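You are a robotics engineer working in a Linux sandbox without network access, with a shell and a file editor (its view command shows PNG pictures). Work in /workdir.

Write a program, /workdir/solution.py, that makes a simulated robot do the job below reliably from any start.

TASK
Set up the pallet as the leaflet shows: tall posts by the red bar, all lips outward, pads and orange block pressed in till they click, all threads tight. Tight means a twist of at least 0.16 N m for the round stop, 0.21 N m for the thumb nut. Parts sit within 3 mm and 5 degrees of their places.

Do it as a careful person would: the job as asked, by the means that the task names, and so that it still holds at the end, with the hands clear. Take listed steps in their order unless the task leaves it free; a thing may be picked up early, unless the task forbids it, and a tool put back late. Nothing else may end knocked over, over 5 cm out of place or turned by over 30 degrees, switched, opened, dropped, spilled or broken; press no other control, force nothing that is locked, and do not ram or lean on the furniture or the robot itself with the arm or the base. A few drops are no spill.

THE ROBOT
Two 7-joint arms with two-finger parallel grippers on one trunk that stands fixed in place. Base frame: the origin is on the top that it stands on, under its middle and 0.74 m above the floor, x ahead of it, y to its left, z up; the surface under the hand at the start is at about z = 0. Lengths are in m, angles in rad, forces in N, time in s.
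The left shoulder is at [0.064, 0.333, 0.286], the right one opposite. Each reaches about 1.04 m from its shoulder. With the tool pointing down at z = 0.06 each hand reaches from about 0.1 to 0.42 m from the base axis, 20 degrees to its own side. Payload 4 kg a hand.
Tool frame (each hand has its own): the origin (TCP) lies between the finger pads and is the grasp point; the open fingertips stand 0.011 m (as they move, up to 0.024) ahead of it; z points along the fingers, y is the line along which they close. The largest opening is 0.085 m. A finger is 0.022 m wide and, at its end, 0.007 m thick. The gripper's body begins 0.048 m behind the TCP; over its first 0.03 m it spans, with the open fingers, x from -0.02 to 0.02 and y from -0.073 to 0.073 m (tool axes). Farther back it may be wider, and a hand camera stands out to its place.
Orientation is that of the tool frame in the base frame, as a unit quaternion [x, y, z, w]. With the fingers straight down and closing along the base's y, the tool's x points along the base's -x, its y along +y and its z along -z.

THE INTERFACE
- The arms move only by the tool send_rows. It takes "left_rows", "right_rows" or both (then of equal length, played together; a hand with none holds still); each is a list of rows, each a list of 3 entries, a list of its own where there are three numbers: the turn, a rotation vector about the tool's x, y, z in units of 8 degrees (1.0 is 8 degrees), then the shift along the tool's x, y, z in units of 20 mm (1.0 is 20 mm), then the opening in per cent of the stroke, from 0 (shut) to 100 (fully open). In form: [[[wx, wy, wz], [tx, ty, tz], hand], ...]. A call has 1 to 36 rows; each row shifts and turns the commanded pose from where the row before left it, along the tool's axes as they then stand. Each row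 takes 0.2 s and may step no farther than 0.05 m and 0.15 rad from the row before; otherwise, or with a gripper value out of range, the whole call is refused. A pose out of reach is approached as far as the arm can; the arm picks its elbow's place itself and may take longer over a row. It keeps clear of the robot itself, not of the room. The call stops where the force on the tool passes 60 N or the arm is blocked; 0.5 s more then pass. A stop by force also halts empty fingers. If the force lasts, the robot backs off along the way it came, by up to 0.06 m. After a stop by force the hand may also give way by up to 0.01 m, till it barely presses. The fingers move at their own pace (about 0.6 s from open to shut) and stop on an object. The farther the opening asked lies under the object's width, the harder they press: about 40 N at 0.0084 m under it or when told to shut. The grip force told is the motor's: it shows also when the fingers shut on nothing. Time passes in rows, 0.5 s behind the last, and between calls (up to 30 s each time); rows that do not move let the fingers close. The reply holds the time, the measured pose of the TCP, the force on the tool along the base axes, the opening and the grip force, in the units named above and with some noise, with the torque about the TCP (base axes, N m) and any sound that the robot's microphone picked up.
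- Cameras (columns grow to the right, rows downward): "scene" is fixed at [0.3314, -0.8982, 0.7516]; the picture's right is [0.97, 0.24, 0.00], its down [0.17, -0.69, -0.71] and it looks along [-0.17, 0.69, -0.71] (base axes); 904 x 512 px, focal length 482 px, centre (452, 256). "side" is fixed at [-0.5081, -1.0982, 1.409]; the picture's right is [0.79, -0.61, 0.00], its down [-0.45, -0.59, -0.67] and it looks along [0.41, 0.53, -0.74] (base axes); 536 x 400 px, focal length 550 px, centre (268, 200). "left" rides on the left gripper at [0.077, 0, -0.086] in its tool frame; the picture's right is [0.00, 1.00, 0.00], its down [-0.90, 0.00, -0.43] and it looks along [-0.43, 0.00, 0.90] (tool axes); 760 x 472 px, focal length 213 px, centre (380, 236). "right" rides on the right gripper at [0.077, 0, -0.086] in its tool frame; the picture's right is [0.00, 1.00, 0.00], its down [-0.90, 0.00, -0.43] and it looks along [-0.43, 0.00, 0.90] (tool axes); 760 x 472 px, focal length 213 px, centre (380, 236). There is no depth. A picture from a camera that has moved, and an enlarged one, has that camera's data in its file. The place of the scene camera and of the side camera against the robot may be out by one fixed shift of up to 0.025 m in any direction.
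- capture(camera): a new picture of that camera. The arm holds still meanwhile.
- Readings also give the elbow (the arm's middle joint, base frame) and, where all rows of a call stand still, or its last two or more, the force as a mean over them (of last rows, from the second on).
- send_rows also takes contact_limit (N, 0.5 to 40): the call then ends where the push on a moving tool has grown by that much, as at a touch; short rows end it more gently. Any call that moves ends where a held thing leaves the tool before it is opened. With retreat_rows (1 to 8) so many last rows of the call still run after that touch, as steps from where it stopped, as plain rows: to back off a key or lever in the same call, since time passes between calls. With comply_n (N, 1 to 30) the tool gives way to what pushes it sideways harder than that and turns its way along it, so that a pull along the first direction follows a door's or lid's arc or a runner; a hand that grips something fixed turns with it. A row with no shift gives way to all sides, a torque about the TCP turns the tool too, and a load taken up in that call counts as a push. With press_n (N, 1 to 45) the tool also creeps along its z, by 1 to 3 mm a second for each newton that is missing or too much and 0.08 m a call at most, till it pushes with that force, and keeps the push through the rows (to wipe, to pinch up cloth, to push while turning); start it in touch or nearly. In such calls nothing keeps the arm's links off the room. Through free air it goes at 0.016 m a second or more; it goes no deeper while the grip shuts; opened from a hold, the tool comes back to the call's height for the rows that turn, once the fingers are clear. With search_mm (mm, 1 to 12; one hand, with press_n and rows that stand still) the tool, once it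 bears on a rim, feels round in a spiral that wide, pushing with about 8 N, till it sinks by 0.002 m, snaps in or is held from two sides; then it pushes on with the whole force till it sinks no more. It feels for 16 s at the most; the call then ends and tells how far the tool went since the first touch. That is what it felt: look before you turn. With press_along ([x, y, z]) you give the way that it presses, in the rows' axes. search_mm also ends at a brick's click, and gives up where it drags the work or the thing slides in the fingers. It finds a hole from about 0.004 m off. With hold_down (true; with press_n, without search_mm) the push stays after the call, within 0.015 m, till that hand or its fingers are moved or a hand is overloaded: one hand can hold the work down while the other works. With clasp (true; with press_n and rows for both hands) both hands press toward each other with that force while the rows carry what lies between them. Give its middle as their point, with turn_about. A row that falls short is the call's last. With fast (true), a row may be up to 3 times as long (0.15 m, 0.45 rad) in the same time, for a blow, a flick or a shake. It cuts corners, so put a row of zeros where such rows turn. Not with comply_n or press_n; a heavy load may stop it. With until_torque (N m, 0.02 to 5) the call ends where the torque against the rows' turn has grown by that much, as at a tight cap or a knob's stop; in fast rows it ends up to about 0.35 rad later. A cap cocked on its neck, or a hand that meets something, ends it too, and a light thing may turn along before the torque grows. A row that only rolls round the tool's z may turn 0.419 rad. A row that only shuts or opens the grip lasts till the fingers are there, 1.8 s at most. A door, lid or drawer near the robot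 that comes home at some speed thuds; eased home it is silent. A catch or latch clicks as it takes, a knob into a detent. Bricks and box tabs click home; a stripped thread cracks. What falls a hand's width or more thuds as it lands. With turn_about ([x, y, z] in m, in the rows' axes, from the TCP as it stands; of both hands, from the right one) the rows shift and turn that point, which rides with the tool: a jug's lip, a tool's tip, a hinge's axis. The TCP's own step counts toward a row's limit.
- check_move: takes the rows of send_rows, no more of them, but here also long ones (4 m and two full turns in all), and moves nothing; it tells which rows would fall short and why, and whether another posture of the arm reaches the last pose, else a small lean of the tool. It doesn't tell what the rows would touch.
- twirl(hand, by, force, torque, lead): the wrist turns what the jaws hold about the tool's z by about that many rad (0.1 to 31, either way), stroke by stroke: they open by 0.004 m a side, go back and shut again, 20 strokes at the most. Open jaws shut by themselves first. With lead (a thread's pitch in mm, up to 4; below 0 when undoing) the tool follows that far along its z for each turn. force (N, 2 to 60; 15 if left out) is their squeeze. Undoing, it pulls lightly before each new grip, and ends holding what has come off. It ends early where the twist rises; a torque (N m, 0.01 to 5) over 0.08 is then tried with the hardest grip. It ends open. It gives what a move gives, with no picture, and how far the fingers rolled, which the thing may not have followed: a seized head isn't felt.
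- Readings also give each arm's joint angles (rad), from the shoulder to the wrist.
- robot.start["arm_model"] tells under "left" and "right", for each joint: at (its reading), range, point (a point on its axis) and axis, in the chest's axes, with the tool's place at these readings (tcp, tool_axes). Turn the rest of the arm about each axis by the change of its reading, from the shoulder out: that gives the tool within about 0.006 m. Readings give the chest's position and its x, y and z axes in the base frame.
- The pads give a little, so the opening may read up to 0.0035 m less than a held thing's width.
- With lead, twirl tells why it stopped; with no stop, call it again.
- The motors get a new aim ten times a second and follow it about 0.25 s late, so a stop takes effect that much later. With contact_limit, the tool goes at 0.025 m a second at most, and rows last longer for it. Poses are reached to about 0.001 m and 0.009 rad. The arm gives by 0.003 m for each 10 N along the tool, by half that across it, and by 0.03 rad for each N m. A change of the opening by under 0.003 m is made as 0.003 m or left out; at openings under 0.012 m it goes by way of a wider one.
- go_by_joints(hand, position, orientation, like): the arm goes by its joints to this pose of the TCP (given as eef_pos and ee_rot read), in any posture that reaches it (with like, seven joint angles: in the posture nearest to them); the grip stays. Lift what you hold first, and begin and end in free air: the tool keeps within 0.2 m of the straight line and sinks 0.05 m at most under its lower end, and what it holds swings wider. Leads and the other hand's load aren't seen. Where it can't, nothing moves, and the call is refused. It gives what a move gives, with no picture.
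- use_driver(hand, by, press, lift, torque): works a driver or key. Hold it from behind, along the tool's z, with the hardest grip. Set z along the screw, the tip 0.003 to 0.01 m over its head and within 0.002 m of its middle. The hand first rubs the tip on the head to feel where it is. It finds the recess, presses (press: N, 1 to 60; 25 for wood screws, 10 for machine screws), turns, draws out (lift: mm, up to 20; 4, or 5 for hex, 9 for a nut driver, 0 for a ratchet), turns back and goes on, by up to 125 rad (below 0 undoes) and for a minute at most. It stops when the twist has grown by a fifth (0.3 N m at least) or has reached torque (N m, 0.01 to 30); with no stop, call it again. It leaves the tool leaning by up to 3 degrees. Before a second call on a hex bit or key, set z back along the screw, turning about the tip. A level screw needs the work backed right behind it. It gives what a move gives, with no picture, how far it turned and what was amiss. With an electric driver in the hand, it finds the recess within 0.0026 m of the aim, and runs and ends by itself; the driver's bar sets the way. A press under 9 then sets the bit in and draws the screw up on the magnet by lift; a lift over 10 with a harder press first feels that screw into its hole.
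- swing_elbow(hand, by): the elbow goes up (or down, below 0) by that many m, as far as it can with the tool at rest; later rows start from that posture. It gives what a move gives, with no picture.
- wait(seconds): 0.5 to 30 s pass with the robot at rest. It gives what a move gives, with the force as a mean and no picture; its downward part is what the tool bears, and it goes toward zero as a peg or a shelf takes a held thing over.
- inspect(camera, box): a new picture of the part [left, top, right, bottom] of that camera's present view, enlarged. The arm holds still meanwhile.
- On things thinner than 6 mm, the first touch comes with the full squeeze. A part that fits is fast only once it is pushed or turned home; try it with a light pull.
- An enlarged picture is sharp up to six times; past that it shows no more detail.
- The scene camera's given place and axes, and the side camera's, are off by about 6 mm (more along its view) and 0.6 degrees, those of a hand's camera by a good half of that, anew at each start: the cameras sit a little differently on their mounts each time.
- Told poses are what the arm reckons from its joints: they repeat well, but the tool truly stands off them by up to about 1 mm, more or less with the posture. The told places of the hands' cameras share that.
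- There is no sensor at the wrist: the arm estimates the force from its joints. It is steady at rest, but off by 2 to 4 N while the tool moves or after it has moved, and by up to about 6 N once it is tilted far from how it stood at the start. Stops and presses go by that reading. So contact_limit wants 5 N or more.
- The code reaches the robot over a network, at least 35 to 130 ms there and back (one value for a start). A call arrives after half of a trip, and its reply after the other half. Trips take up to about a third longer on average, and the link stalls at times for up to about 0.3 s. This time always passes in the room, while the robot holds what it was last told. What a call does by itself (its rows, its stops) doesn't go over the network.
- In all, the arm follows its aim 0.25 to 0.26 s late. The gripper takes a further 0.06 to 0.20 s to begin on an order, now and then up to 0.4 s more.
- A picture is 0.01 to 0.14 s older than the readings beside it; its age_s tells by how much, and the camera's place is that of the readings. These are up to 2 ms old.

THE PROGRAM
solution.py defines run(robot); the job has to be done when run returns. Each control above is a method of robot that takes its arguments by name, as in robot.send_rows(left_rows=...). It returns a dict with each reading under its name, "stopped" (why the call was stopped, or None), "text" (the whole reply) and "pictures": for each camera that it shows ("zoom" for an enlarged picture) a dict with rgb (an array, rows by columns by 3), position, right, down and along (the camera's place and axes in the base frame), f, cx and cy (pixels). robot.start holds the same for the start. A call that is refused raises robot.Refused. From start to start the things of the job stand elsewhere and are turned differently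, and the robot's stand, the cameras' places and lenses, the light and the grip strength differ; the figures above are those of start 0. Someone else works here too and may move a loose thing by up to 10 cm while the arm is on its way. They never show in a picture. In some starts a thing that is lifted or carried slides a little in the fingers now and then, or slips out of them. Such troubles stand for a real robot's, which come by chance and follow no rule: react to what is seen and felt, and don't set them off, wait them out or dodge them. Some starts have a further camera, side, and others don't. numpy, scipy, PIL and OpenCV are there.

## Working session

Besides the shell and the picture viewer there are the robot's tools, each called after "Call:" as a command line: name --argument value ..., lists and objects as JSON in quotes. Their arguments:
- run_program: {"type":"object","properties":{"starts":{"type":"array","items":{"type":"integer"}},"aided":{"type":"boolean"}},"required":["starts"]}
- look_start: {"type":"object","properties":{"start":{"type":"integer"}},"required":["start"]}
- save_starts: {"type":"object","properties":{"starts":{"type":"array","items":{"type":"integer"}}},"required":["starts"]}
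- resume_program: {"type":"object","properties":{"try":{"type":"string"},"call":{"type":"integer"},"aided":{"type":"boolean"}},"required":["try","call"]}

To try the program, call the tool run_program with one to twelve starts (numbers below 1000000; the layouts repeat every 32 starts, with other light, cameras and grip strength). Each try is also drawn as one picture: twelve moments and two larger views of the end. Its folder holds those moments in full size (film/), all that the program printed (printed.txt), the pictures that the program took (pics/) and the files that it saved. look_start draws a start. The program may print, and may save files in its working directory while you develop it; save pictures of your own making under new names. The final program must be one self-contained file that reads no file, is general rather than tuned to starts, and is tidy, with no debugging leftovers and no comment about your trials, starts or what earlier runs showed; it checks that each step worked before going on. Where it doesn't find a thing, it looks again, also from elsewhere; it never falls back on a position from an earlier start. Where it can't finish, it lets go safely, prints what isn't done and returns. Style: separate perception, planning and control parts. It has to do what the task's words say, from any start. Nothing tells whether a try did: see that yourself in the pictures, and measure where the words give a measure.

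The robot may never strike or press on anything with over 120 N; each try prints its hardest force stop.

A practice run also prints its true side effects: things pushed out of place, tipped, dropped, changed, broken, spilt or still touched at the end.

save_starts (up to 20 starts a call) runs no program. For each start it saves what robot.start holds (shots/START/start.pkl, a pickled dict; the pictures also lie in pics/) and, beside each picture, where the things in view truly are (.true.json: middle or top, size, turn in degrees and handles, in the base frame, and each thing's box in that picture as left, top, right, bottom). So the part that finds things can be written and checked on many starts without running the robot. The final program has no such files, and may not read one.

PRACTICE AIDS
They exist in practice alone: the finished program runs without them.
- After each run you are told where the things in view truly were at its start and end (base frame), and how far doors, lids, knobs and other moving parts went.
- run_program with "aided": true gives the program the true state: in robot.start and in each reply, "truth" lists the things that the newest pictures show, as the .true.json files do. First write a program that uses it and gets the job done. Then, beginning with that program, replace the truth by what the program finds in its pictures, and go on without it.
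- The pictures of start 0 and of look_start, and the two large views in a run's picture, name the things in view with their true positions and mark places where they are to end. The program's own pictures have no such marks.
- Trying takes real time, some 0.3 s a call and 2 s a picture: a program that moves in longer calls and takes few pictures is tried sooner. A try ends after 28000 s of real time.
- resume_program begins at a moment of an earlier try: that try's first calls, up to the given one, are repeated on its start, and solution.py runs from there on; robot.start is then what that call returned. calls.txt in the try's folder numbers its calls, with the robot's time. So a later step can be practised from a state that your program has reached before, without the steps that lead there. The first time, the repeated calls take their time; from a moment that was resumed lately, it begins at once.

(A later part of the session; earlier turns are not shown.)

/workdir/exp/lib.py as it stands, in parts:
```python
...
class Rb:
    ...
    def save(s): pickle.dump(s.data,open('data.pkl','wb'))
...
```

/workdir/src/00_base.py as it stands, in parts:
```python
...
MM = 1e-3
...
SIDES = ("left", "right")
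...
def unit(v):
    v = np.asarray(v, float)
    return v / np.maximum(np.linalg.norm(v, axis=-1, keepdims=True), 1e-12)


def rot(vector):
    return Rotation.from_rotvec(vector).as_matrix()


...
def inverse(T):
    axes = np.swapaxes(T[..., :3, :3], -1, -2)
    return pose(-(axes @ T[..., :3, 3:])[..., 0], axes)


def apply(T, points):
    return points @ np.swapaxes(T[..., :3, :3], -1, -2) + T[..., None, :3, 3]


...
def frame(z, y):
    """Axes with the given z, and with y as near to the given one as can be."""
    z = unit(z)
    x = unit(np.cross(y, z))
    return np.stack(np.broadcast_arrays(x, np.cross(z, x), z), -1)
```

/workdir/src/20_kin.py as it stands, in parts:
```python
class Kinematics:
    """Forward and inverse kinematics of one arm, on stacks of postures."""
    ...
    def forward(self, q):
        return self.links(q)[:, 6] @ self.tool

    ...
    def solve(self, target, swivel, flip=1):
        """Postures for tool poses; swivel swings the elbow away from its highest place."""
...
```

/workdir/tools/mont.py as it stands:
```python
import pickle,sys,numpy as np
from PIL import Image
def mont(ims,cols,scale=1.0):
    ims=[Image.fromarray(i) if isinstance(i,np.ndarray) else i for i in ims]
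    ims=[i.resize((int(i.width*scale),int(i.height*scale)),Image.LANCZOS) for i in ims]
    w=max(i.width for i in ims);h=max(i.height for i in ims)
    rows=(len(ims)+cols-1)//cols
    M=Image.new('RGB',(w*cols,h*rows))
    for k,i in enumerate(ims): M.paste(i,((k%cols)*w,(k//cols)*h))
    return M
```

```bash
cd /workdir; cat >> src/00_base.py <<'E'


class Solids:
    """Boxes and cylinders (along their z), for distances and lines of sight."""

    def __init__(self, poses=(), halves=(), rounds=()):
        self.poses = np.array(poses, float).reshape(-1, 4, 4)
        self.halves = np.array(halves, float).reshape(-1, 3)
        self.rounds = np.array(rounds, bool)

    def __len__(self):
        return len(self.halves)

    def __add__(self, other):
        return Solids(np.concatenate([self.poses, other.poses]), np.concatenate([self.halves, other.halves]),
                      np.concatenate([self.rounds, other.rounds]))

    def __getitem__(self, which):
        return Solids(self.poses[which], self.halves[which], self.rounds[which])

    def moved(self, T):
        return Solids(T @ self.poses, self.halves, self.rounds)

    def grown(self, by):
        return Solids(self.poses, self.halves + by, self.rounds)

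    def _local(self, points):
        """Points (n, 3) in the frame of each solid, as (3, solids, n)."""
        back = inverse(self.poses).transpose(1, 0, 2)[:3].astype(np.float32)
        return (back[..., :3].reshape(-1, 3) @ points.T.astype(np.float32)).reshape(3, len(self), -1) + back[..., 3:]

    def distances(self, points):
        """Signed distance from each solid (rows) to each point (columns)."""
        x, y, z = np.abs(self._local(points))
        x[self.rounds] = np.hypot(x[self.rounds], y[self.rounds])
        y[self.rounds] = 0
        for values, half in zip((x, y, z), self.halves.T.astype(np.float32)):
            values -= half[:, None]
        inner = np.minimum(np.maximum(np.maximum(x, y), z), 0)
        return np.sqrt(np.maximum(x, 0) ** 2 + np.maximum(y, 0) ** 2 + np.maximum(z, 0) ** 2) + inner

    def distance(self, points):
        if not len(self):
            return np.ones(points.shape[:-1])
        return self.distances(points.reshape(-1, 3)).min(0).reshape(points.shape[:-1])

    def near(self, centre, radius):
        return self[self.distances(np.reshape(centre, (-1, 3))).min(1) < radius] if len(self) else self

    def hide(self, points, eye):
        """Which of the points cannot be seen from the eye."""
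        if not len(self) or not len(points):
            return np.zeros(len(points), bool)
        start = self._local(points)
        way = self._local(eye[None]) - start + np.float32(1e-9)
        half = self.halves.T[..., None].astype(np.float32)
        a, b = (-half - start) / way, (half - start) / way
        enter, leave = np.minimum(a, b).max(0), np.maximum(a, b).min(0)
        square = way[0] ** 2 + way[1] ** 2
        middle = -(start[0] * way[0] + start[1] * way[1]) / square
        chord = np.sqrt(np.maximum(middle ** 2 - (start[0] ** 2 + start[1] ** 2 - half[0] ** 2) / square, 0))
        enter = np.where(self.rounds[:, None], np.maximum(enter, middle - chord), enter)
        leave = np.where(self.rounds[:, None], np.minimum(leave, middle + chord), leave)
        return (np.maximum(enter, 0) < np.minimum(leave, 1)).any(0)

    def corners(self):
        """For each solid, points whose hull it is."""
        return [apply(T, half * np.concatenate([ring(1, z, 16) if is_round else rectangle(2, 2, z) for z in (-1, 1)]))
                for T, half, is_round in zip(self.poses, self.halves, self.rounds)]

    def skin(self, spacing):
        """Points spread over the surfaces."""
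        points = []
        for T, half, is_round in zip(self.poses, self.halves, self.rounds):
            steps = [np.linspace(-1, 1, int(np.ceil(2 * h / spacing)) + 1) for h in half]
            cube = np.stack(np.meshgrid(*steps), -1).reshape(-1, 3)
            cube = cube[np.abs(cube).max(1) > 0.999]
            if is_round:
                cube[:, :2] = unit(cube[:, :2]) * np.abs(cube[:, :2]).max(1, keepdims=True)
            points.append(apply(T, cube * half))
        return np.concatenate(points)


def box(low, high, scale=MM):
    low, high = np.array(low) * scale, np.array(high) * scale
    return Solids([pose((low + high) / 2)], [np.abs(high - low) / 2], [False])


def rod(a, b, radius, scale=MM):
    a, b = np.array(a) * scale, np.array(b) * scale
    axes = frame(b - a, np.eye(3)[np.abs(b - a).argmin()])
    return Solids([pose((a + b) / 2, axes)], [[radius * scale, radius * scale, np.linalg.norm(b - a) / 2]], [True])


def ring(radius, z, count=32, at=(0, 0)):
    angle = np.arange(count) * 2 * np.pi / count
    return np.stack([at[0] + radius * np.cos(angle), at[1] + radius * np.sin(angle), np.full(count, float(z))], 1)


def rectangle(length, width, z, at=(0, 0), corner=0):
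    """Corners in anticlockwise order, rounded off if asked."""
    points = []
    for k, sign in enumerate(np.array([(1, 1), (-1, 1), (-1, -1), (1, -1)])):
        for angle in (k + np.linspace(0, 1, 5 if corner else 1)) * np.pi / 2:
            xy = at + sign * (np.array([length, width]) / 2 - corner) + corner * np.array([np.cos(angle), np.sin(angle)])
            points.append([*xy, z])
    return np.array(points, float)
E
cat > src/10_shapes.py <<'E'


# =============================================================================
# What the things look like (drawn in mm)
# =============================================================================

SMOOTH, CREASE, RIM = 0, 1, 2


def loft(*rings):
    """The edges of a skin over anticlockwise rings: ends, the two faces' normals and the sort."""
    here = np.array(rings, float)
    ahead = np.roll(here, -1, 1)
    sides = unit(np.cross(ahead[1:] - here[:-1], here[1:] - ahead[:-1]))
    cap = np.broadcast_to(unit(np.cross(here[0], ahead[0]).sum(0)), (1,) + here.shape[1:])
    faces = np.concatenate([-cap, sides, cap])
    edges = np.concatenate([np.concatenate([here, ahead, faces[:-1], faces[1:]], 2).reshape(-1, 12),
                            np.concatenate([here[:-1], here[1:], np.roll(sides, 1, 1), sides], 2).reshape(-1, 12)])
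    bend = (edges[:, 6:9] * edges[:, 9:12]).sum(1)
    return np.column_stack([edges, np.where(bend < 0.6, CREASE, SMOOTH)])


def lathe(*profile, at=(0, 0)):
    return loft(*[ring(radius, z, at=at) for radius, z in profile])


def rim(loop):
    """The edge of a hole or a dark mark that is seen with its loop running anticlockwise."""
    ahead = np.roll(loop, -1, 0)
    normal = np.broadcast_to(unit(np.cross(loop, ahead).sum(0)), loop.shape)
    return np.column_stack([loop, ahead, normal, normal, np.full(len(loop), RIM)])


class Shape:
    """A thing's colour, its solids, and points along its edges."""

    def __init__(self, colour, solids, edges, spacing=1.5):
        self.colour, self.solids = colour, solids
        edges = np.concatenate(edges)
        length = np.linalg.norm(edges[:, 3:6] - edges[:, :3], axis=1)
        counts = np.maximum(np.round(length / spacing), 1).astype(int)
        share = np.concatenate([(np.arange(n) + 0.5) / n for n in counts])[:, None]
        self.corners = edges[ConvexHull(edges[:, :3]).vertices, :3] * MM
        self.stretch = np.repeat(length / counts / spacing, counts)
        edges = np.repeat(edges, counts, 0)
        self.points = (edges[:, :3] * (1 - share) + edges[:, 3:6] * share) * MM
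        self.tangents = unit(edges[:, 3:6] - edges[:, :3])
        self.faces = edges[:, 6:12].reshape(-1, 2, 3)
        self.sorts = edges[:, 12].astype(int)
        self.outward = np.where(self.sorts[:, None] == RIM, np.cross(self.faces[:, 0], self.tangents),
                                unit(self.faces.sum(1)))
        self.radius = np.linalg.norm(self.corners, axis=1).max()
E
cat > src/30_view.py <<'E'


# =============================================================================
# Perception
# =============================================================================

# Tints as (green against red and blue, red against blue), in logarithms, less those of the bench.
TINTS = {"bench": (0, 0), "cream": (-0.19, 0.205), "slate": (-0.2, -0.01), "black": (-0.19, 0.17),
         "blue": (-0.23, -1.0), "orange": (-0.13, 1.5), "red": (-0.75, 1.35)}


class View:
    """One picture with its camera. mount is the shared correction of the camera's told pose."""

    def __init__(self, picture, mount, screens=Solids()):
        self.rgb, self.mount, self.screens = picture["rgb"], mount, screens
        self.told = pose(picture["position"], frame(picture["along"], picture["down"]))
        self.f, self.centre = picture["f"], np.array([picture["cx"], picture["cy"]]) - 0.5
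        self.size = np.array(self.rgb.shape[1::-1])
        self._blurred, self._masks, self._tint = {}, {}, None

    @property
    def pose(self):
        return self.told @ self.mount.error

    @property
    def eye(self):
        return self.pose[:3, 3]

    def project(self, points):
        local = (points - self.eye) @ self.pose[:3, :3]
        return self.centre + self.f * local[..., :2] / np.maximum(local[..., 2:], 1e-3), local[..., 2]

    def rays(self, pixels):
        flat = (np.asarray(pixels, float) - self.centre) / self.f
        return unit(np.concatenate([flat, np.ones(flat.shape[:-1] + (1,))], -1)) @ self.pose[:3, :3].T

    def at_height(self, pixels, z):
        rays = self.rays(pixels)
        return self.eye + rays * (z - self.eye[2]) / np.minimum(rays[..., 2:], -1e-3)

    def inside(self, pixels, border=2):
        return ((pixels > border) & (pixels < self.size - 1 - border)).all(-1)

    def sees(self, points, border=2):
        pixels, depth = self.project(points)
        return self.inside(pixels, border) & (depth > 0.02) & ~self.screens.hide(points, self.eye)

    @staticmethod
    def sample(image, pixels):
        flat = np.clip(pixels, -9, 9999).astype(np.float32).reshape(-1, 2)
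        padded = np.resize(flat, (len(flat) // 1024 + 1, 1024, 2))
        values = cv2.remap(image, padded, None, cv2.INTER_LINEAR, borderMode=cv2.BORDER_REPLICATE)
        return values.reshape((-1,) + image.shape[2:])[:len(flat)].reshape(pixels.shape[:-1] + image.shape[2:])

    def blurred(self, sigma):
        if sigma not in self._blurred:
            self._blurred[sigma] = cv2.GaussianBlur(self.rgb.astype(np.float32), (0, 0), sigma)
        return self._blurred[sigma]

    def tint(self):
        """Greenness, warmth and brightness of each pixel against those of the bench."""
        if self._tint is None:
            r, g, b = np.moveaxis(np.log(self.blurred(1) + 4), -1, 0)
            tint = np.stack([g - (r + b) / 2, r - b, (r + g + b) / 3], -1)
            coarse = tint[::4, ::4]
            green = coarse[(coarse[..., 0] > 0.16) & (np.abs(coarse[..., 1]) < 0.4) & (coarse[..., 2] > 3.6)]
            if len(green) > 0.12 * coarse[..., 0].size:
                self.mount.bench = np.median(green, 0)
            self._tint = tint - self.mount.bench.astype(np.float32)
        return self._tint

    def mask(self, colour):
        """How much each pixel is of that colour, from 0 to 1."""
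        if colour not in self._masks:
            green, warm, light = np.moveaxis(self.tint(), -1, 0)
            grey = ramp(green, -0.07, -0.13) * ramp(green, -0.36, -0.28) * ramp(warm, 0.5, 0.36)
            if colour == "bench":
                mask = ramp(green, -0.13, -0.07) * ramp(np.abs(warm), 0.25, 0.15)
            elif colour == "cream":
                mask = grey * ramp(warm, 0.07, 0.13) * ramp(light, -0.95, -0.65)
            elif colour == "black":
                mask = grey * ramp(warm, 0.04, 0.11) * ramp(light, -0.2, -0.45)
            elif colour == "slate":
                mask = grey * ramp(warm, 0.11, 0.05) * ramp(warm, -0.3, -0.18) * ramp(light, 0.35, 0.15)
            elif colour == "blue":
                mask = ramp(warm, -0.3, -0.6)
            else:
                redness = ramp((green + 0.19) / np.maximum(warm - 0.2, 0.1), -0.15, -0.3)
                mask = ramp(warm, 0.45, 0.8) * (redness if colour == "red" else 1 - redness)
            self._masks[colour] = mask.astype(np.float32)
        return self._masks[colour]

    def cover(self, solids):
        """The pixels that the solids take up."""
        image = np.zeros(self.rgb.shape[:2], np.uint8)
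        for corners in solids.corners():
            depth = self.project(corners)[1] - 0.01
            front, back = depth > 0, depth <= 0
            if front.any():
                share = (depth[front, None] / (depth[front, None] - depth[back]))[..., None]
                cut = (corners[front, None] * (1 - share) + corners[back] * share).reshape(-1, 3)
                pixels = self.project(np.concatenate([corners[front], cut]))[0]
                cv2.fillConvexPoly(image, cv2.convexHull(np.round(pixels).astype(np.int32)), 1)
        return image > 0


def ramp(values, zero, one):
    return np.clip((values - zero) / (one - zero), 0, 1)


@dataclass
class Mount:
    """What is learnt about a camera: how it truly sits, and how the bench's green looks to it."""
    error: np.ndarray = field(default_factory=lambda: np.eye(4))
    bench: np.ndarray = field(default_factory=lambda: np.array([0.21, -0.06, 4.55]))


@dataclass
class Edges:
    """Edge points of a shape, and where a picture shows them."""
    view: View
    points: np.ndarray
    pixels: np.ndarray
    normals: np.ndarray
    weights: np.ndarray
    stretch: np.ndarray
    outline: np.ndarray

    def misfit(self, T):
        """How far each point is off across its edge (m), and how a twist in the camera's frame moves it."""
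        local = apply(inverse(self.view.pose) @ T, self.points)
        flat = local[:, :2] / local[:, 2:]
        off = (((self.pixels - self.view.centre) / self.view.f - flat) * self.normals).sum(1) * local[:, 2]
        slope = np.column_stack([self.normals, -(self.normals * flat).sum(1)])
        return off, np.column_stack([slope, np.cross(local, slope)])


def find_edges(shape, T, view, reach, others=Solids()):
    """Looks up to reach (m) to both sides of each visible edge point for that edge in the picture."""
    eye = apply(inverse(T), view.eye[None])[0]
    facing = np.einsum("nkj,nj->nk", shape.faces, unit(eye - shape.points))
    outline = facing[:, 0] * facing[:, 1] < 0
    is_rim = shape.sorts == RIM
    inner = (shape.sorts == CREASE) & (facing.min(1) > 0.12) & (reach < 2.1 * MM)
    use = np.flatnonzero(outline | inner | is_rim & (facing[:, 0] > 0.25))
    use = use[~shape.solids.grown(-0.5 * MM).hide(shape.points[use], eye)]
    points = apply(T, shape.points[use])
    seen = view.sees(points) & ~others.hide(points, view.eye)
    use, points = use[seen], points[seen]
    if not len(use):
        return Edges(view, points, *np.zeros((2, 0, 2)), *np.zeros((2, 0)), np.zeros(0, bool))
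    pixels, depth = view.project(points)
    along = unit(view.project(points + 1e-4 * shape.tangents[use] @ T[:3, :3].T)[0] - pixels)
    normals = along[:, ::-1] * [1, -1]
    outward = view.project(points + 1e-4 * shape.outward[use] @ T[:3, :3].T)[0] - pixels
    normals *= np.where((normals * outward).sum(1) < 0, -1, 1)[:, None]

    span = max(reach * view.f / np.median(depth), 2.5)
    step = max(span / 12, 0.7)
    offsets = np.arange(-int(span / step) - 2, int(span / step) + 3) * step
    lines = pixels[:, None] + offsets[:, None] * normals[:, None]
    image = view.blurred(1 if step < 1.6 else 2)
    profile = sum(view.sample(image, lines + k * max(step, 1.5) * along[:, None]) for k in (-1, 0, 1)) / 3
    change = profile[:, 2:] - profile[:, :-2]
    slope = np.linalg.norm(change, axis=2)
    contrast = slope[:, 1:-1] / (profile[:, 2:-2].mean(2) + 25) / min(step, 1.5)
    peak = (slope[:, 1:-1] >= slope[:, :-2]) & (slope[:, 1:-1] > slope[:, 2:])
    own, beyond = (view.sample(view.mask(shape.colour), lines[:, 2:-2] + k * max(2.2, step) * normals[:, None])
                   for k in (-1, 1))
    likely = np.where(outline[use, None], (0.05 + 0.95 * own) * (1 - 0.65 * beyond), 0.5 * own * beyond)
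    likely = np.where(is_rim[use, None], (0.05 + 0.95 * own) * (change[:, 1:-1].sum(2) < 0), likely)
    worth = peak * likely * ramp(contrast, 0.02, 0.06) * (0.5 + np.minimum(contrast, 0.5))
    best = (worth * np.exp(-(offsets[2:-2] / span) ** 2)).argmax(1)
    rows = np.arange(len(use))
    left, top, right = (slope[rows, best + k] for k in range(3))
    offset = offsets[best + 2] + step * np.clip(0.5 * (right - left) / (2 * top - left - right + 1e-6), -0.5, 0.5)
    return Edges(view, shape.points[use], pixels + offset[:, None] * normals, normals, worth[rows, best],
                 shape.stretch[use], outline[use] | is_rim[use])


def twist_map(T):
    """Carries a twist (shift, turn) from the frame T into the frame that T is given in."""
    M = np.zeros((6, 6))
    M[:3, :3] = M[3:, 3:] = T[:3, :3]
    M[:3, 3:] = np.cross(T[:3, 3], T[:3, :3], axis=0)
    return M


def twisted(T, twist):
    return T @ pose(twist[:3], rot(twist[3:]))


def twist_between(A, B):
    D = inverse(A) @ B
    return np.concatenate([D[:3, 3], Rotation.from_matrix(D[:3, :3]).as_rotvec()])


def robust(off, scale):
    return np.maximum(1 - (off / scale) ** 2, 0) ** 2


FREE = (0.02, 0.02, 0.02, 0.5, 0.5, 0.5)
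LEVEL = (0.02, 0.02, 0.02, 1e-5, 1e-5, 0.5)
EDGE_NOISE = 0.5 * MM


def fit(shape, T, views, reaches=(4, 3, 2, 1.2, 0.7), slack=FREE, axes=np.eye(3), others=Solids()):
    """Moves the shape from T onto its edges in the views; slack is how freely, along and about the axes."""
    start = pose(T[:3, 3], axes)
    hold = inverse(start) @ T
    pivot, stiffness = start, np.diag(1 / np.array(slack) ** 2)
    for reach in np.array(reaches) * MM:
        found = [find_edges(shape, pivot @ hold, view, reach, others) for view in views]
        for scale in (1.6, 1.1):
            H, g = stiffness.copy(), -stiffness @ twist_between(start, pivot)
            for edges in found:
                off, J = edges.misfit(pivot @ hold)
                J = J @ twist_map(inverse(edges.view.pose) @ pivot)
                weight = edges.weights * edges.stretch * robust(off, scale * reach) / EDGE_NOISE ** 2
                H += J.T @ (J * weight[:, None])
                g += J.T @ (weight * off)
            pivot = twisted(pivot, np.linalg.solve(H, g))
    return pivot @ hold


def calibrate(shape, T, views, reaches=(5, 4, 3, 2, 1.2, 0.8)):
    """Fits a level thing and, with it, the way the cameras sit on their mounts."""
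    mounts = list({id(view.mount): view.mount for view in views}.values())
    slack = np.concatenate([LEVEL] + [(4 * MM,) * 3 + (0.007,) * 3] * len(mounts))
    for reach in np.array(reaches) * MM:
        found = [find_edges(shape, T, view, reach) for view in views]
        for scale in (1.6, 1.1):
            H, g = np.diag(1 / slack ** 2), np.zeros(len(slack))
            for k, mount in enumerate(mounts, 1):
                g[6 * k:6 * k + 6] = -twist_between(np.eye(4), mount.error) / slack[-6:] ** 2
                for edges in (e for e in found if e.view.mount is mount):
                    off, own = edges.misfit(T)
                    J = np.zeros((len(off), len(slack)))
                    J[:, :6], J[:, 6 * k:6 * k + 6] = own @ twist_map(inverse(edges.view.pose) @ T), -own
                    weight = edges.weights * robust(off, scale * max(reach, 1.5 * MM)) / (4 * EDGE_NOISE) ** 2
                    H += J.T @ (J * weight[:, None])
                    g += J.T @ (weight * off)
            step = np.linalg.solve(H, g).reshape(-1, 6)
            T = twisted(T, step[0])
            for mount, twist in zip(mounts, step[1:]):
                mount.error = twisted(mount.error, twist)
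    return T
E
cat > tools/dev.py <<'E'
import glob,os,sys,pickle,time
sys.path.insert(0,'/workdir/tools')
from mont import mont
for _f in sorted(glob.glob('/workdir/src/*.py')): exec(compile(open(_f).read(),_f,'exec'))
np.set_printoptions(precision=3,suppress=True,linewidth=170)
def overlay(shape,T,view,reach=1*MM,img=None,crop=False):
    im=view.rgb.copy() if img is None else img
    e=find_edges(shape,T,view,reach)
    px=view.project(apply(T,e.points))[0]
    for p,w,o in zip(px,e.weights,e.misfit(T)[0]):
        c=(0,255,0) if w>0.1 and abs(o)<0.5*MM else (255,255,0) if w>0.1 else (255,0,255)
        cv2.circle(im,tuple(np.round(p*16).astype(int).tolist()),12,c,-1,cv2.LINE_AA,4)
    return im
E
cat > /tmp/meas.py <<'E'
from tools.dev import *
D=pickle.load(open('runs/006_start14/data.pkl','rb'))
M={h:Mount() for h in SIDES}
V=[View(d['pic'],M[d['side']]) for d in D]
def views(n): return [v for v,d in zip(V,D) if d['name']==n]
def measure(build,p,T,vs,slack=FREE,iters=3,reach=1.0,refit=True):
    """Gauss-Newton on shape parameters by finite differences of the found edge offsets."""
    names=list(p)
    for it in range(iters):
        sh=build(**p)
        Ts=[fit(sh,T,[v],(1.5,1,0.7),slack=(0.0003,)*3+(0.003,)*3) if refit else T for v in vs]
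        rowsJ=[];rowsr=[];rowsw=[]
        shs=[build(**{**p,n:p[n]+1e-4}) for n in names]
        assert all(len(s.points)==len(sh.points) for s in shs),[n for n,s in zip(names,shs) if len(s.points)!=len(sh.points)]
        from scipy.spatial import cKDTree
        tr=cKDTree(sh.points)
        H=np.eye(len(names)+6*len(vs))*1e-9;g=np.zeros(len(H))
        H[:len(names),:len(names)]+=np.eye(len(names))*1e-3
        for k,(v,Tv) in enumerate(zip(vs,Ts)):
            e=find_edges(sh,Tv,v,reach*MM); idx=tr.query(e.points)[1]
            off,Jc=e.misfit(Tv); R=(inverse(v.pose)@Tv)
            J=np.zeros((len(off),len(H)))
            for j,s in enumerate(shs): J[:,j]=(Jc[:,:3]*((s.points-sh.points)[idx]@R[:3,:3].T)).sum(1)/1e-4/MM
            sl=slice(len(names)+6*k,len(names)+6*k+6)
            J[:,sl]=Jc@twist_map(R)/MM
            w=e.weights*e.stretch*robust(off,reach*MM)/0.3**2
            H+=J.T@(J*w[:,None]);g+=J.T@(w*off/MM)
            S=np.diag(1/np.array((0.0003,)*3+(0.002,)*3)**2)*(1 if refit else 1e4)
            H[sl,sl]+=S; g[sl]-=S@twist_between(T,Tv)
        d=np.linalg.solve(H,g); sd=np.sqrt(np.diag(np.linalg.inv(H)))
        p={n:p[n]+d[j] for j,n in enumerate(names)}
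        T=fit(build(**p),T,vs,(1.5,1),slack=slack)
    print({n:f'{p[n]:.2f}~{sd[j]:.2f}' for j,n in enumerate(names)})
    print('pose',T[:3,3]*1e3,Rotation.from_matrix(T[:3,:3]).as_euler('xyz',degrees=True))
    return p,T
def deck(x1=-70,x2=50,y=56,s=20.6,sx=-10,sl=24.5,sw=10.4,L=-150,W=85,R=85,t=12):
    a=np.linspace(-np.pi/2,np.pi/2,15)
    out=np.vstack([np.c_[150-R+R*np.cos(a),W*np.sin(a)],[[L,W],[L,-W]]])
    e=[loft(np.c_[out,np.full(len(out),-t)],np.c_[out,np.zeros(len(out))])]
    e+=[rim(rectangle(s,s,0,(x,k*y))) for x in (x1,x2) for k in(-1,1)]+[rim(rectangle(sl,sw,0,(sx,0)))]
    return Shape('cream',box((-150,-85,-t),(65,85,0))+rod((65,0,-t),(65,0,0),84.5),e,2.53)
if __name__=='__main__':
    T=pose([0.29,0.1,0.026],rot(-Z*np.pi/2))
    t=time.time();T=calibrate(deck(),T,views('deck'),(8,6,5,4,3,2,1.2,0.8,0.8)); print(time.time()-t)
    print(T,{h:twist_between(np.eye(4),m.error)*1e3 for h,m in M.items()})
    p,T=measure(deck,dict(x1=-70,x2=50,y=56,s=20.6,sx=-10,sl=24.5,sw=10.4,L=-150,W=85,R=85,t=12),T,views('deck'),LEVEL,reach=1.5)
    for v in views('deck'):
        print(twist_between(T,fit(deck(**p),T,[v],(1.5,1,0.7),LEVEL))[[0,1,2,5]]*1e3)
    mont([overlay(deck(**p),T,v) for v in views('deck')[:4]],2).save('view/a.png')
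E
PYTHONPATH=. python3 /tmp/meas.py
```

```text
Traceback (most recent call last):
  File "/tmp/meas.py", line 1, in <module>
    from tools.dev import *
  File "/workdir/tools/dev.py", line 4, in <module>
    for _f in sorted(glob.glob('/workdir/src/*.py')): exec(compile(open(_f).read(),_f,'exec'))
                                                      ~~~~^^^^^^^^^^^^^^^^^^^^^^^^^^^^^^^^^^^^
  File "/workdir/src/00_base.py", line 4, in <module>
    import cv2
ModuleNotFoundError: No module named 'cv2'
```

View /workdir/view/a.png

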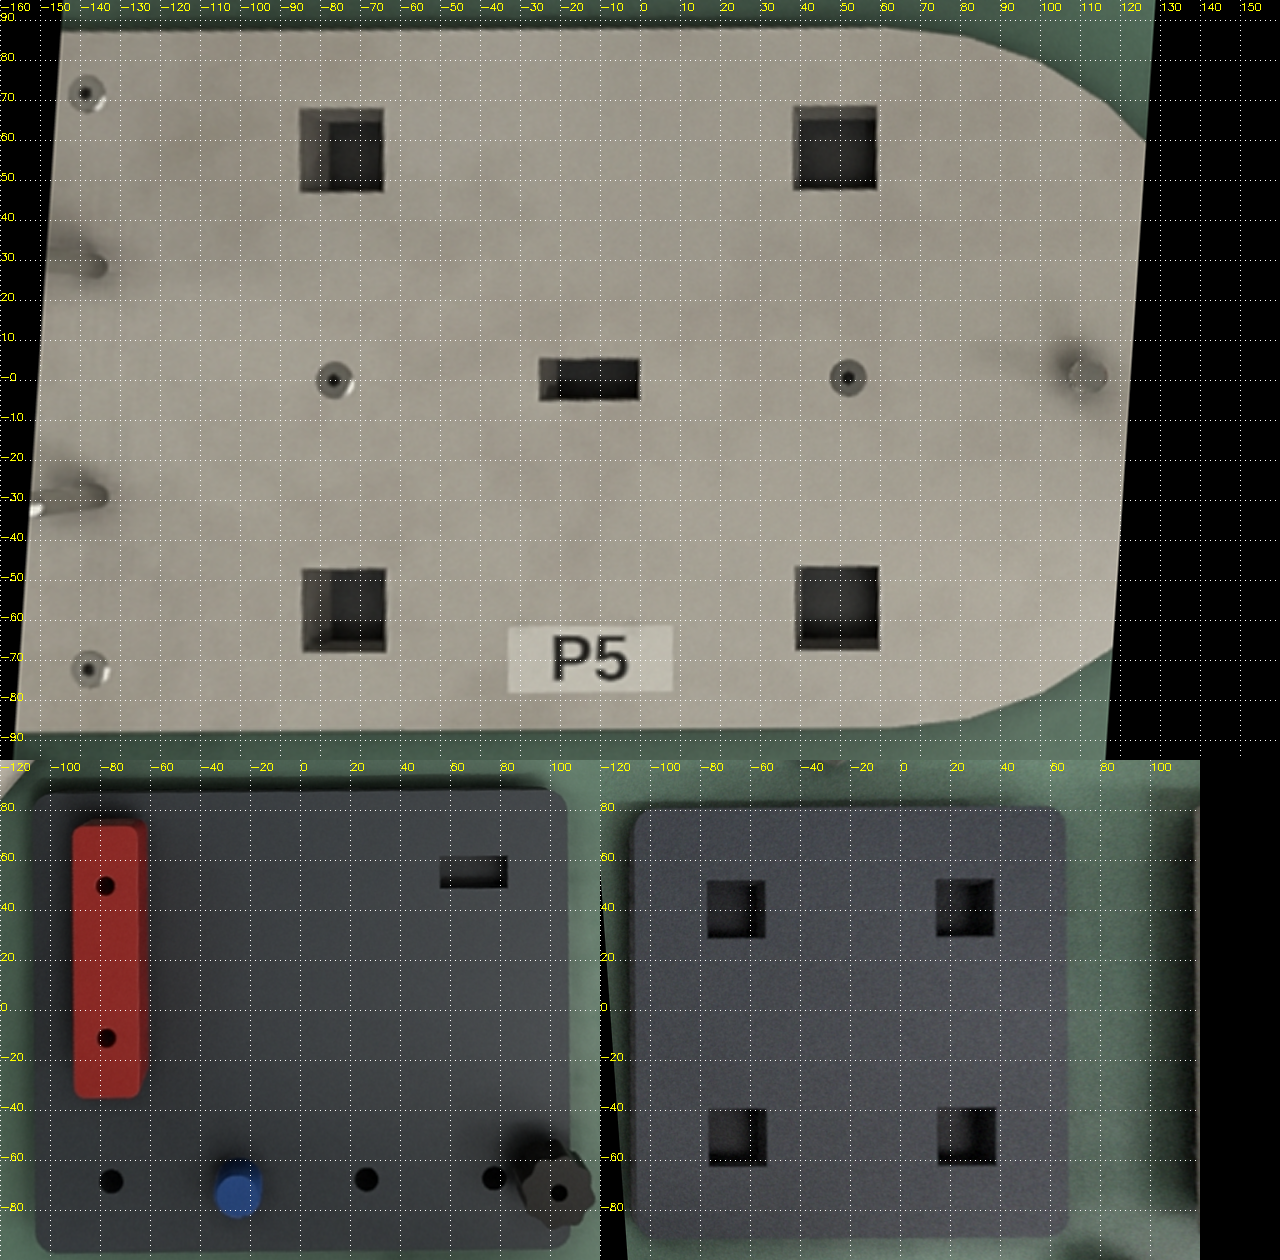

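```bash
cd /workdir; cp /tmp/meas.py tools/meas.py; sed -i 's/from tools.dev/from dev/' tools/meas.py; python3 tools/meas.py
```

```text
0.43672633171081543
[[ 0.018  1.    -0.     0.29 ]
 [-1.     0.018 -0.     0.098]
 [-0.     0.     1.     0.026]
 [ 0.     0.     0.     1.   ]] {'left': array([ 2.526,  1.313,  5.569,  6.27 , -5.131, -9.886]), 'right': array([  0.646,  -3.81 ,   5.789,   1.952,  -3.941, -13.636])}
{'x1': '-68.50~0.06', 'x2': '51.63~0.03', 'y': '56.07~0.02', 's': '20.32~0.02', 'sx': '-8.44~0.05', 'sl': '24.26~0.06', 'sw': '10.16~0.04', 'L': '-150.67~0.08', 'W': '85.24~0.02', 'R': '85.34~0.08', 't': '13.88~0.11'}
pose [290.496  99.093  25.811] [ -0.     -0.    -88.988]
[ 0.474  0.658 -0.432  2.227]
[-0.315  0.315 -0.298  0.414]
[-0.062  0.031 -0.004 -0.31 ]
[-0.164  0.277 -0.004  1.442]
[ 0.341  0.264 -0.237  1.796]
[-0.004 -0.195  0.014 -0.699]
[-0.457 -0.024 -0.367  0.412]
[ 1.178  0.035 -0.149 -0.499]
[ 0.026 -0.584 -0.184 -0.164]
[ 0.048 -0.22   0.211 -2.358]
[0.843 0.908 0.02  0.149]
[ 0.921 -0.753  0.086 -3.284]
[-0.208 -0.443 -1.368 -0.402]
[-0.42   0.659 -0.117 -2.973]
```

```bash
cd /workdir; cat > /tmp/t.py <<'E'
import sys; sys.path.insert(0,'tools')
from meas import *
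def deck(x1=-70,x2=50,y=56,s=20.6,sx=-10,sl=24.5,sw=10.4,L=-150,W=85,R=85,t=12,n=13):
    a=np.linspace(-np.pi/2,np.pi/2,n)
    out=np.vstack([np.c_[150-R+R*np.cos(a),W*np.sin(a)],[[L,W],[L,-W]]])
    e=[loft(np.c_[out,np.full(len(out),-t)],np.c_[out,np.zeros(len(out))])]
    e+=[rim(rectangle(s,s,0,(x,k*y))) for x in (x1,x2) for k in(-1,1)]+[rim(rectangle(sl,sw,0,(sx,0)))]
    return Shape('cream',box((-150,-85,-t),(65,85,0))+rod((65,0,-t),(65,0,0),84.5),e,2.53)
p=dict(x1=-68,x2=52,y=56,s=20.4,sx=-8,sl=24.4,sw=10.4,L=-150,W=85,R=85,t=14)
T=pose([0.29,0.1,0.026],rot(-Z*np.pi/2))
for i in range(3):
    T=calibrate(deck(**p),T,views('deck'),(8,6,5,4,3,2,1.2,0.8,0.8)if i==0 else (2,1,1))
    print(T[:3,3],{h:twist_between(np.eye(4),m.error)*1e3 for h,m in M.items()})
    p,T=measure(deck,p,T,views('deck'),LEVEL,reach=1.2)
for v in views('deck'):
    print(twist_between(T,fit(deck(**p),T,[v],(1.5,1,0.7),LEVEL))[[0,1,2,5]]*1e3)
mont([overlay(deck(**p),T,v) for v in views('deck')[:4]],2).save('view/a.png')
for d,v in list(zip(D,V))[:3]:
    l=d['last'];Tt=pose(l['right_eef_pos'],Rotation.from_quat(l['right_ee_rot']).as_matrix()); print((inverse(Tt)@v.told)[:3].ravel()*1e3, v.f)
E
python3 /tmp/t.py
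```

```text
[0.29  0.099 0.026] {'left': array([-1.746,  0.3  ,  5.702,  3.002,  8.324, -0.193]), 'right': array([-1.538, -4.292,  5.946,  0.491,  3.028, -3.757])}
{'x1': '-68.02~0.06', 'x2': '51.84~0.03', 'y': '55.95~0.02', 's': '20.28~0.02', 'sx': '-8.09~0.05', 'sl': '24.20~0.06', 'sw': '10.14~0.04', 'L': '-150.11~0.08', 'W': '85.06~0.02', 'R': '84.86~0.08', 't': '13.85~0.11'}
pose [290.351  99.378  26.182] [ -0.     -0.001 -89.473]
[0.29  0.099 0.026] {'left': array([-1.672,  0.314,  5.639,  3.077,  8.104, -0.51 ]), 'right': array([-1.499, -4.257,  5.86 ,  0.621,  2.895, -3.98 ])}
{'x1': '-68.10~0.06', 'x2': '51.81~0.03', 'y': '55.97~0.02', 's': '20.28~0.02', 'sx': '-8.14~0.05', 'sl': '24.21~0.06', 'sw': '10.14~0.04', 'L': '-150.21~0.08', 'W': '85.09~0.02', 'R': '84.89~0.08', 't': '13.85~0.11'}
pose [290.354  99.323  26.16 ] [ -0.     -0.001 -89.46 ]
[0.29  0.099 0.026] {'left': array([-1.665,  0.315,  5.537,  3.081,  8.082, -0.536]), 'right': array([-1.495, -4.26 ,  5.76 ,  0.617,  2.882, -4.004])}
{'x1': '-68.17~0.06', 'x2': '51.77~0.03', 'y': '55.98~0.02', 's': '20.29~0.02', 'sx': '-8.20~0.05', 'sl': '24.22~0.06', 'sw': '10.14~0.04', 'L': '-150.31~0.08', 'W': '85.12~0.02', 'R': '84.92~0.08', 't': '13.86~0.11'}
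pose [290.354  99.271  26.16 ] [ -0.     -0.002 -89.459]
[-0.147  0.375 -0.325  0.822]
[-0.371  0.202 -0.302  0.326]
[0.082 0.132 0.135 0.082]
[-0.08   0.429  0.152 -0.211]
[-0.071  0.194  0.193  0.755]
[-0.218 -0.034  0.192  0.047]
[-0.287 -0.054  0.127 -1.206]
[ 0.423 -0.254 -0.097  0.74 ]
[-0.111 -0.674 -0.323  0.365]
[ 0.163 -0.114  0.239 -0.388]
[0.359 0.741 0.724 0.732]
[ 0.735 -0.596  0.316 -0.823]
[-0.101 -0.466 -0.587 -2.617]
[-0.581  0.821 -0.485 -1.823]
[   0.114 -903.726 -428.111   75.638  999.999    0.6     -1.       0.       1.161 -428.111  903.725  -86.955] 542.5
[   1.816 -903.565 -428.447   76.036  999.998    1.551    0.968   -0.883   -0.21  -428.448  903.566  -87.1  ] 545.5
[   1.167 -903.313 -428.98    77.19   999.997    0.218    2.262   -1.347   -1.95  -428.982  903.311  -87.046] 542.5
```

View /workdir/view/a.png

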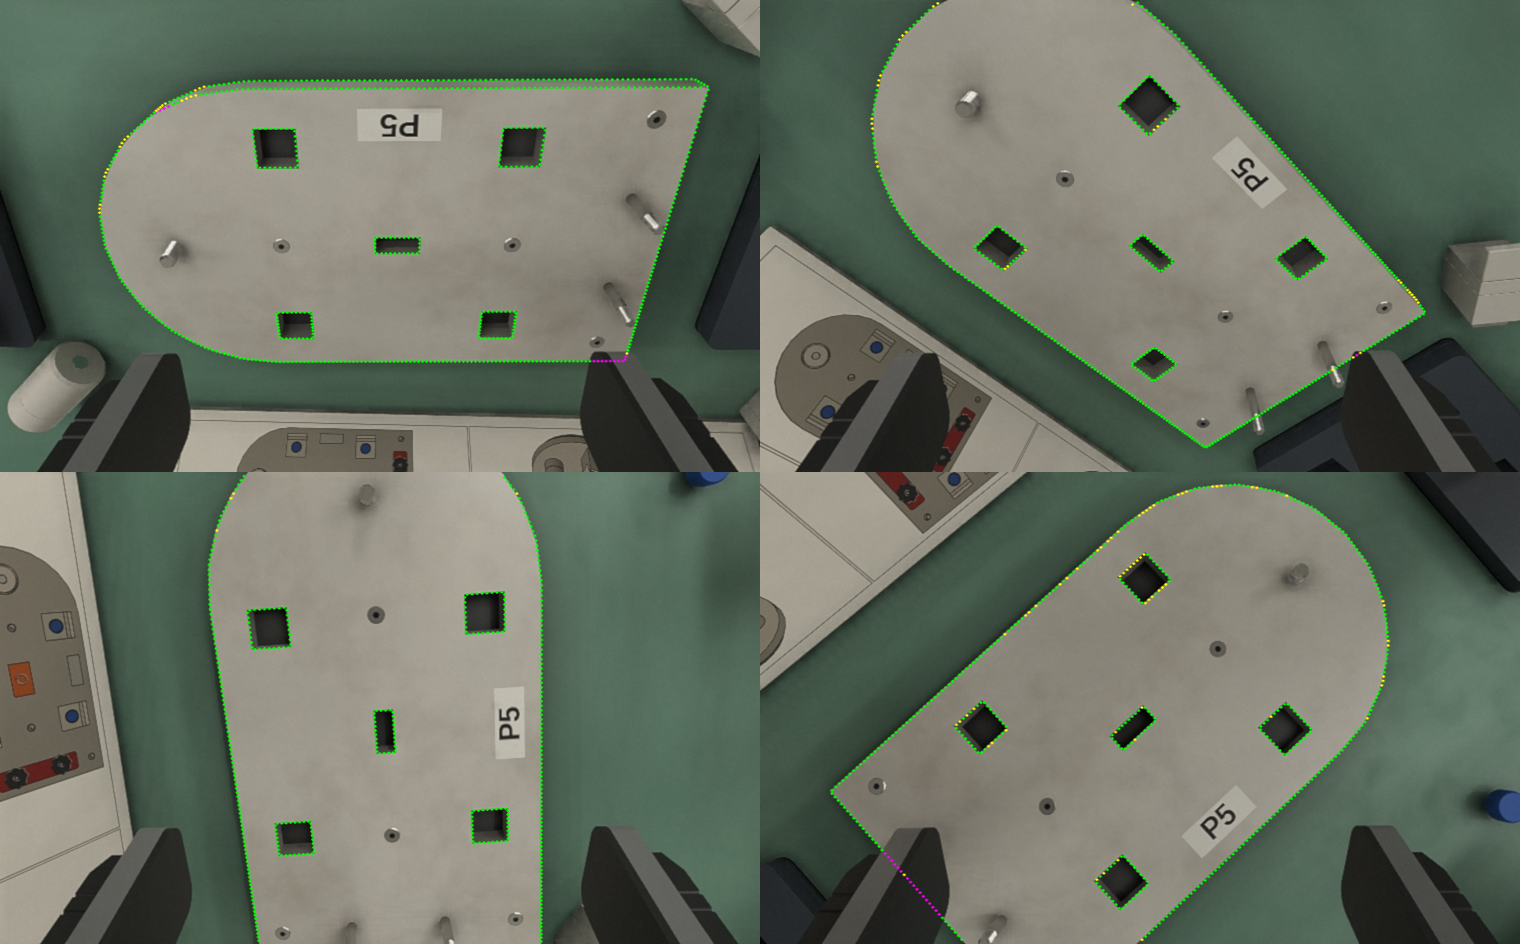

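```bash
cd /workdir; cat > /tmp/t.py <<'E'
import sys; sys.path.insert(0,'tools')
from meas import *
s=pickle.load(open('shots/14/start.pkl','rb'))
K={h:Kinematics(s['arm_model'][h],np.array(s['chest position'])) for h in SIDES}
for h in SIDES:
    A=[];b=[];
    for d,v in zip(D,V):
        if d['side']!=h: continue
        l=d['last'];Tt=pose(l[h+'_eef_pos'],Rotation.from_quat(l[h+'_ee_rot']).as_matrix())
        A.append(np.c_[Tt[:3,:3],np.eye(3)]);b.append(v.told[:3,3]-Tt[:3,3])
    x=np.linalg.lstsq(np.vstack(A),np.concatenate(b),rcond=None)[0]; print(h,x*1e3,(np.vstack(A)@x-np.concatenate(b)).std()*1e3)
    for d,v in list(zip(D,V))[::3]:
        if d['side']!=h: continue
        l=d['last'];Tt=pose(l[h+'_eef_pos'],Rotation.from_quat(l[h+'_ee_rot']).as_matrix())
        F=K[h].forward(np.array([l[h+'_joint angles']]))[0]
        print(Tt[:3,3],(v.told[:3,3]-Tt[:3,3]-Tt[:3,:3]@[0.077,0,-0.0865])*1e3,(F-Tt)[:3,3]*1e3)
for k in range(6):
    s=pickle.load(open(f'shots/{k}/start.pkl','rb'))
    for h in SIDES:
        Tt=pose(s[h+'_eef_pos'],Rotation.from_quat(s[h+'_ee_rot']).as_matrix()); p=s['pictures'][h]
        print(k,h,Tt[:3,:3].T@(p['position']-Tt[:3,3])*1e3,Tt[:3,:3].T@p['along'])
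E
python3 /tmp/t.py
```

```text
left [ 76.791  -0.01  -85.907  -0.542   0.502   0.801] 0.1677911170447961
[0.241 0.05  0.204] [-0.491  0.582  0.347] [-0.044  0.764 -0.211]
[0.289 0.115 0.217] [-0.85   0.297  0.191] [ 0.721 -0.222 -0.051]
[0.445 0.425 0.144] [-0.652  0.045  0.426] [-0.399  0.48   0.015]
[0.411 0.356 0.144] [-0.456  0.477 -0.058] [-0.877  0.211 -0.521]
[0.268 0.579 0.186] [-0.436  0.353  0.44 ] [-0.709 -0.098  0.482]
[0.369 0.507 0.173] [-0.751  0.808  0.247] [-0.177  0.364  0.338]
[0.138 0.512 0.157] [-0.342  0.306  0.197] [-0.065  0.21   0.326]
[0.29  0.444 0.248] [-0.684  0.259  0.005] [-0.471 -0.405 -0.44 ]
[0.299 0.189 0.315] [-0.377 -0.171  0.743] [ 0.215 -0.37   0.22 ]
right [ 76.857   0.008 -86.284   1.091  -0.1     0.774] 0.15663891066595437
[0.22  0.1   0.203] [1.309 0.    0.591] [-0.379  0.233  0.092]
[0.259 0.129 0.213] [ 0.878 -0.101  0.312] [ 0.588  0.008 -0.42 ]
[0.312 0.02  0.198] [ 1.174 -0.089  0.472] [ 0.777 -0.124 -0.068]
[0.24  0.228 0.142] [ 1.386 -0.178  0.622] [ 0.464 -0.19   0.135]
[ 0.273 -0.151  0.151] [ 1.208 -0.108  0.592] [-1.084 -0.083 -0.224]
[ 0.321 -0.113  0.151] [ 1.098 -0.413  0.794] [-0.554 -0.013 -0.101]
[ 0.411 -0.144  0.128] [ 1.111 -0.183  0.583] [-0.152 -0.304  0.318]
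[ 0.402 -0.257  0.102] [1.338 0.076 0.481] [-0.044  0.321 -0.027]
[ 0.408 -0.243  0.102] [ 0.916 -0.276  0.133] [-0.02  -0.046 -0.327]
[ 0.326 -0.403  0.103] [ 1.427 -0.298  0.707] [-0.116  0.185  0.106]
[ 0.289 -0.27   0.25 ] [ 1.344 -0.033  0.644] [-0.468 -0.041 -0.038]
[ 0.182 -0.214  0.111] [ 1.18  -0.214  0.805] [ 0.05  -0.354  0.07 ]
0 left [ 76.3    -0.473 -86.699] [-0.43   0.     0.903]
0 right [ 77.8   0.4 -87.3] [-0.431  0.     0.903]
1 left [ 76.8   0.9 -86.8] [-0.431  0.002  0.902]
1 right [ 76.4  -0.7 -87.1] [-0.431  0.001  0.902]
2 left [ 76.247   0.2   -86.696] [-0.431 -0.001  0.902]
2 right [ 76.8    -0.752 -86.904] [-0.429 -0.002  0.903]
3 left [ 77.526   0.31  -86.457] [-0.431  0.001  0.902]
3 right [ 76.2    -0.074 -87.1  ] [-0.431 -0.     0.903]
4 left [ 77.201  -0.719 -86.699] [-0.43   0.     0.903]
4 right [ 77.153   0.826 -87.011] [-0.429  0.001  0.904]
5 left [ 77.027  -0.6   -86.454] [-0.429  0.     0.903]
5 right [ 77.    0.7 -86.9] [-0.43   0.001  0.903]
```

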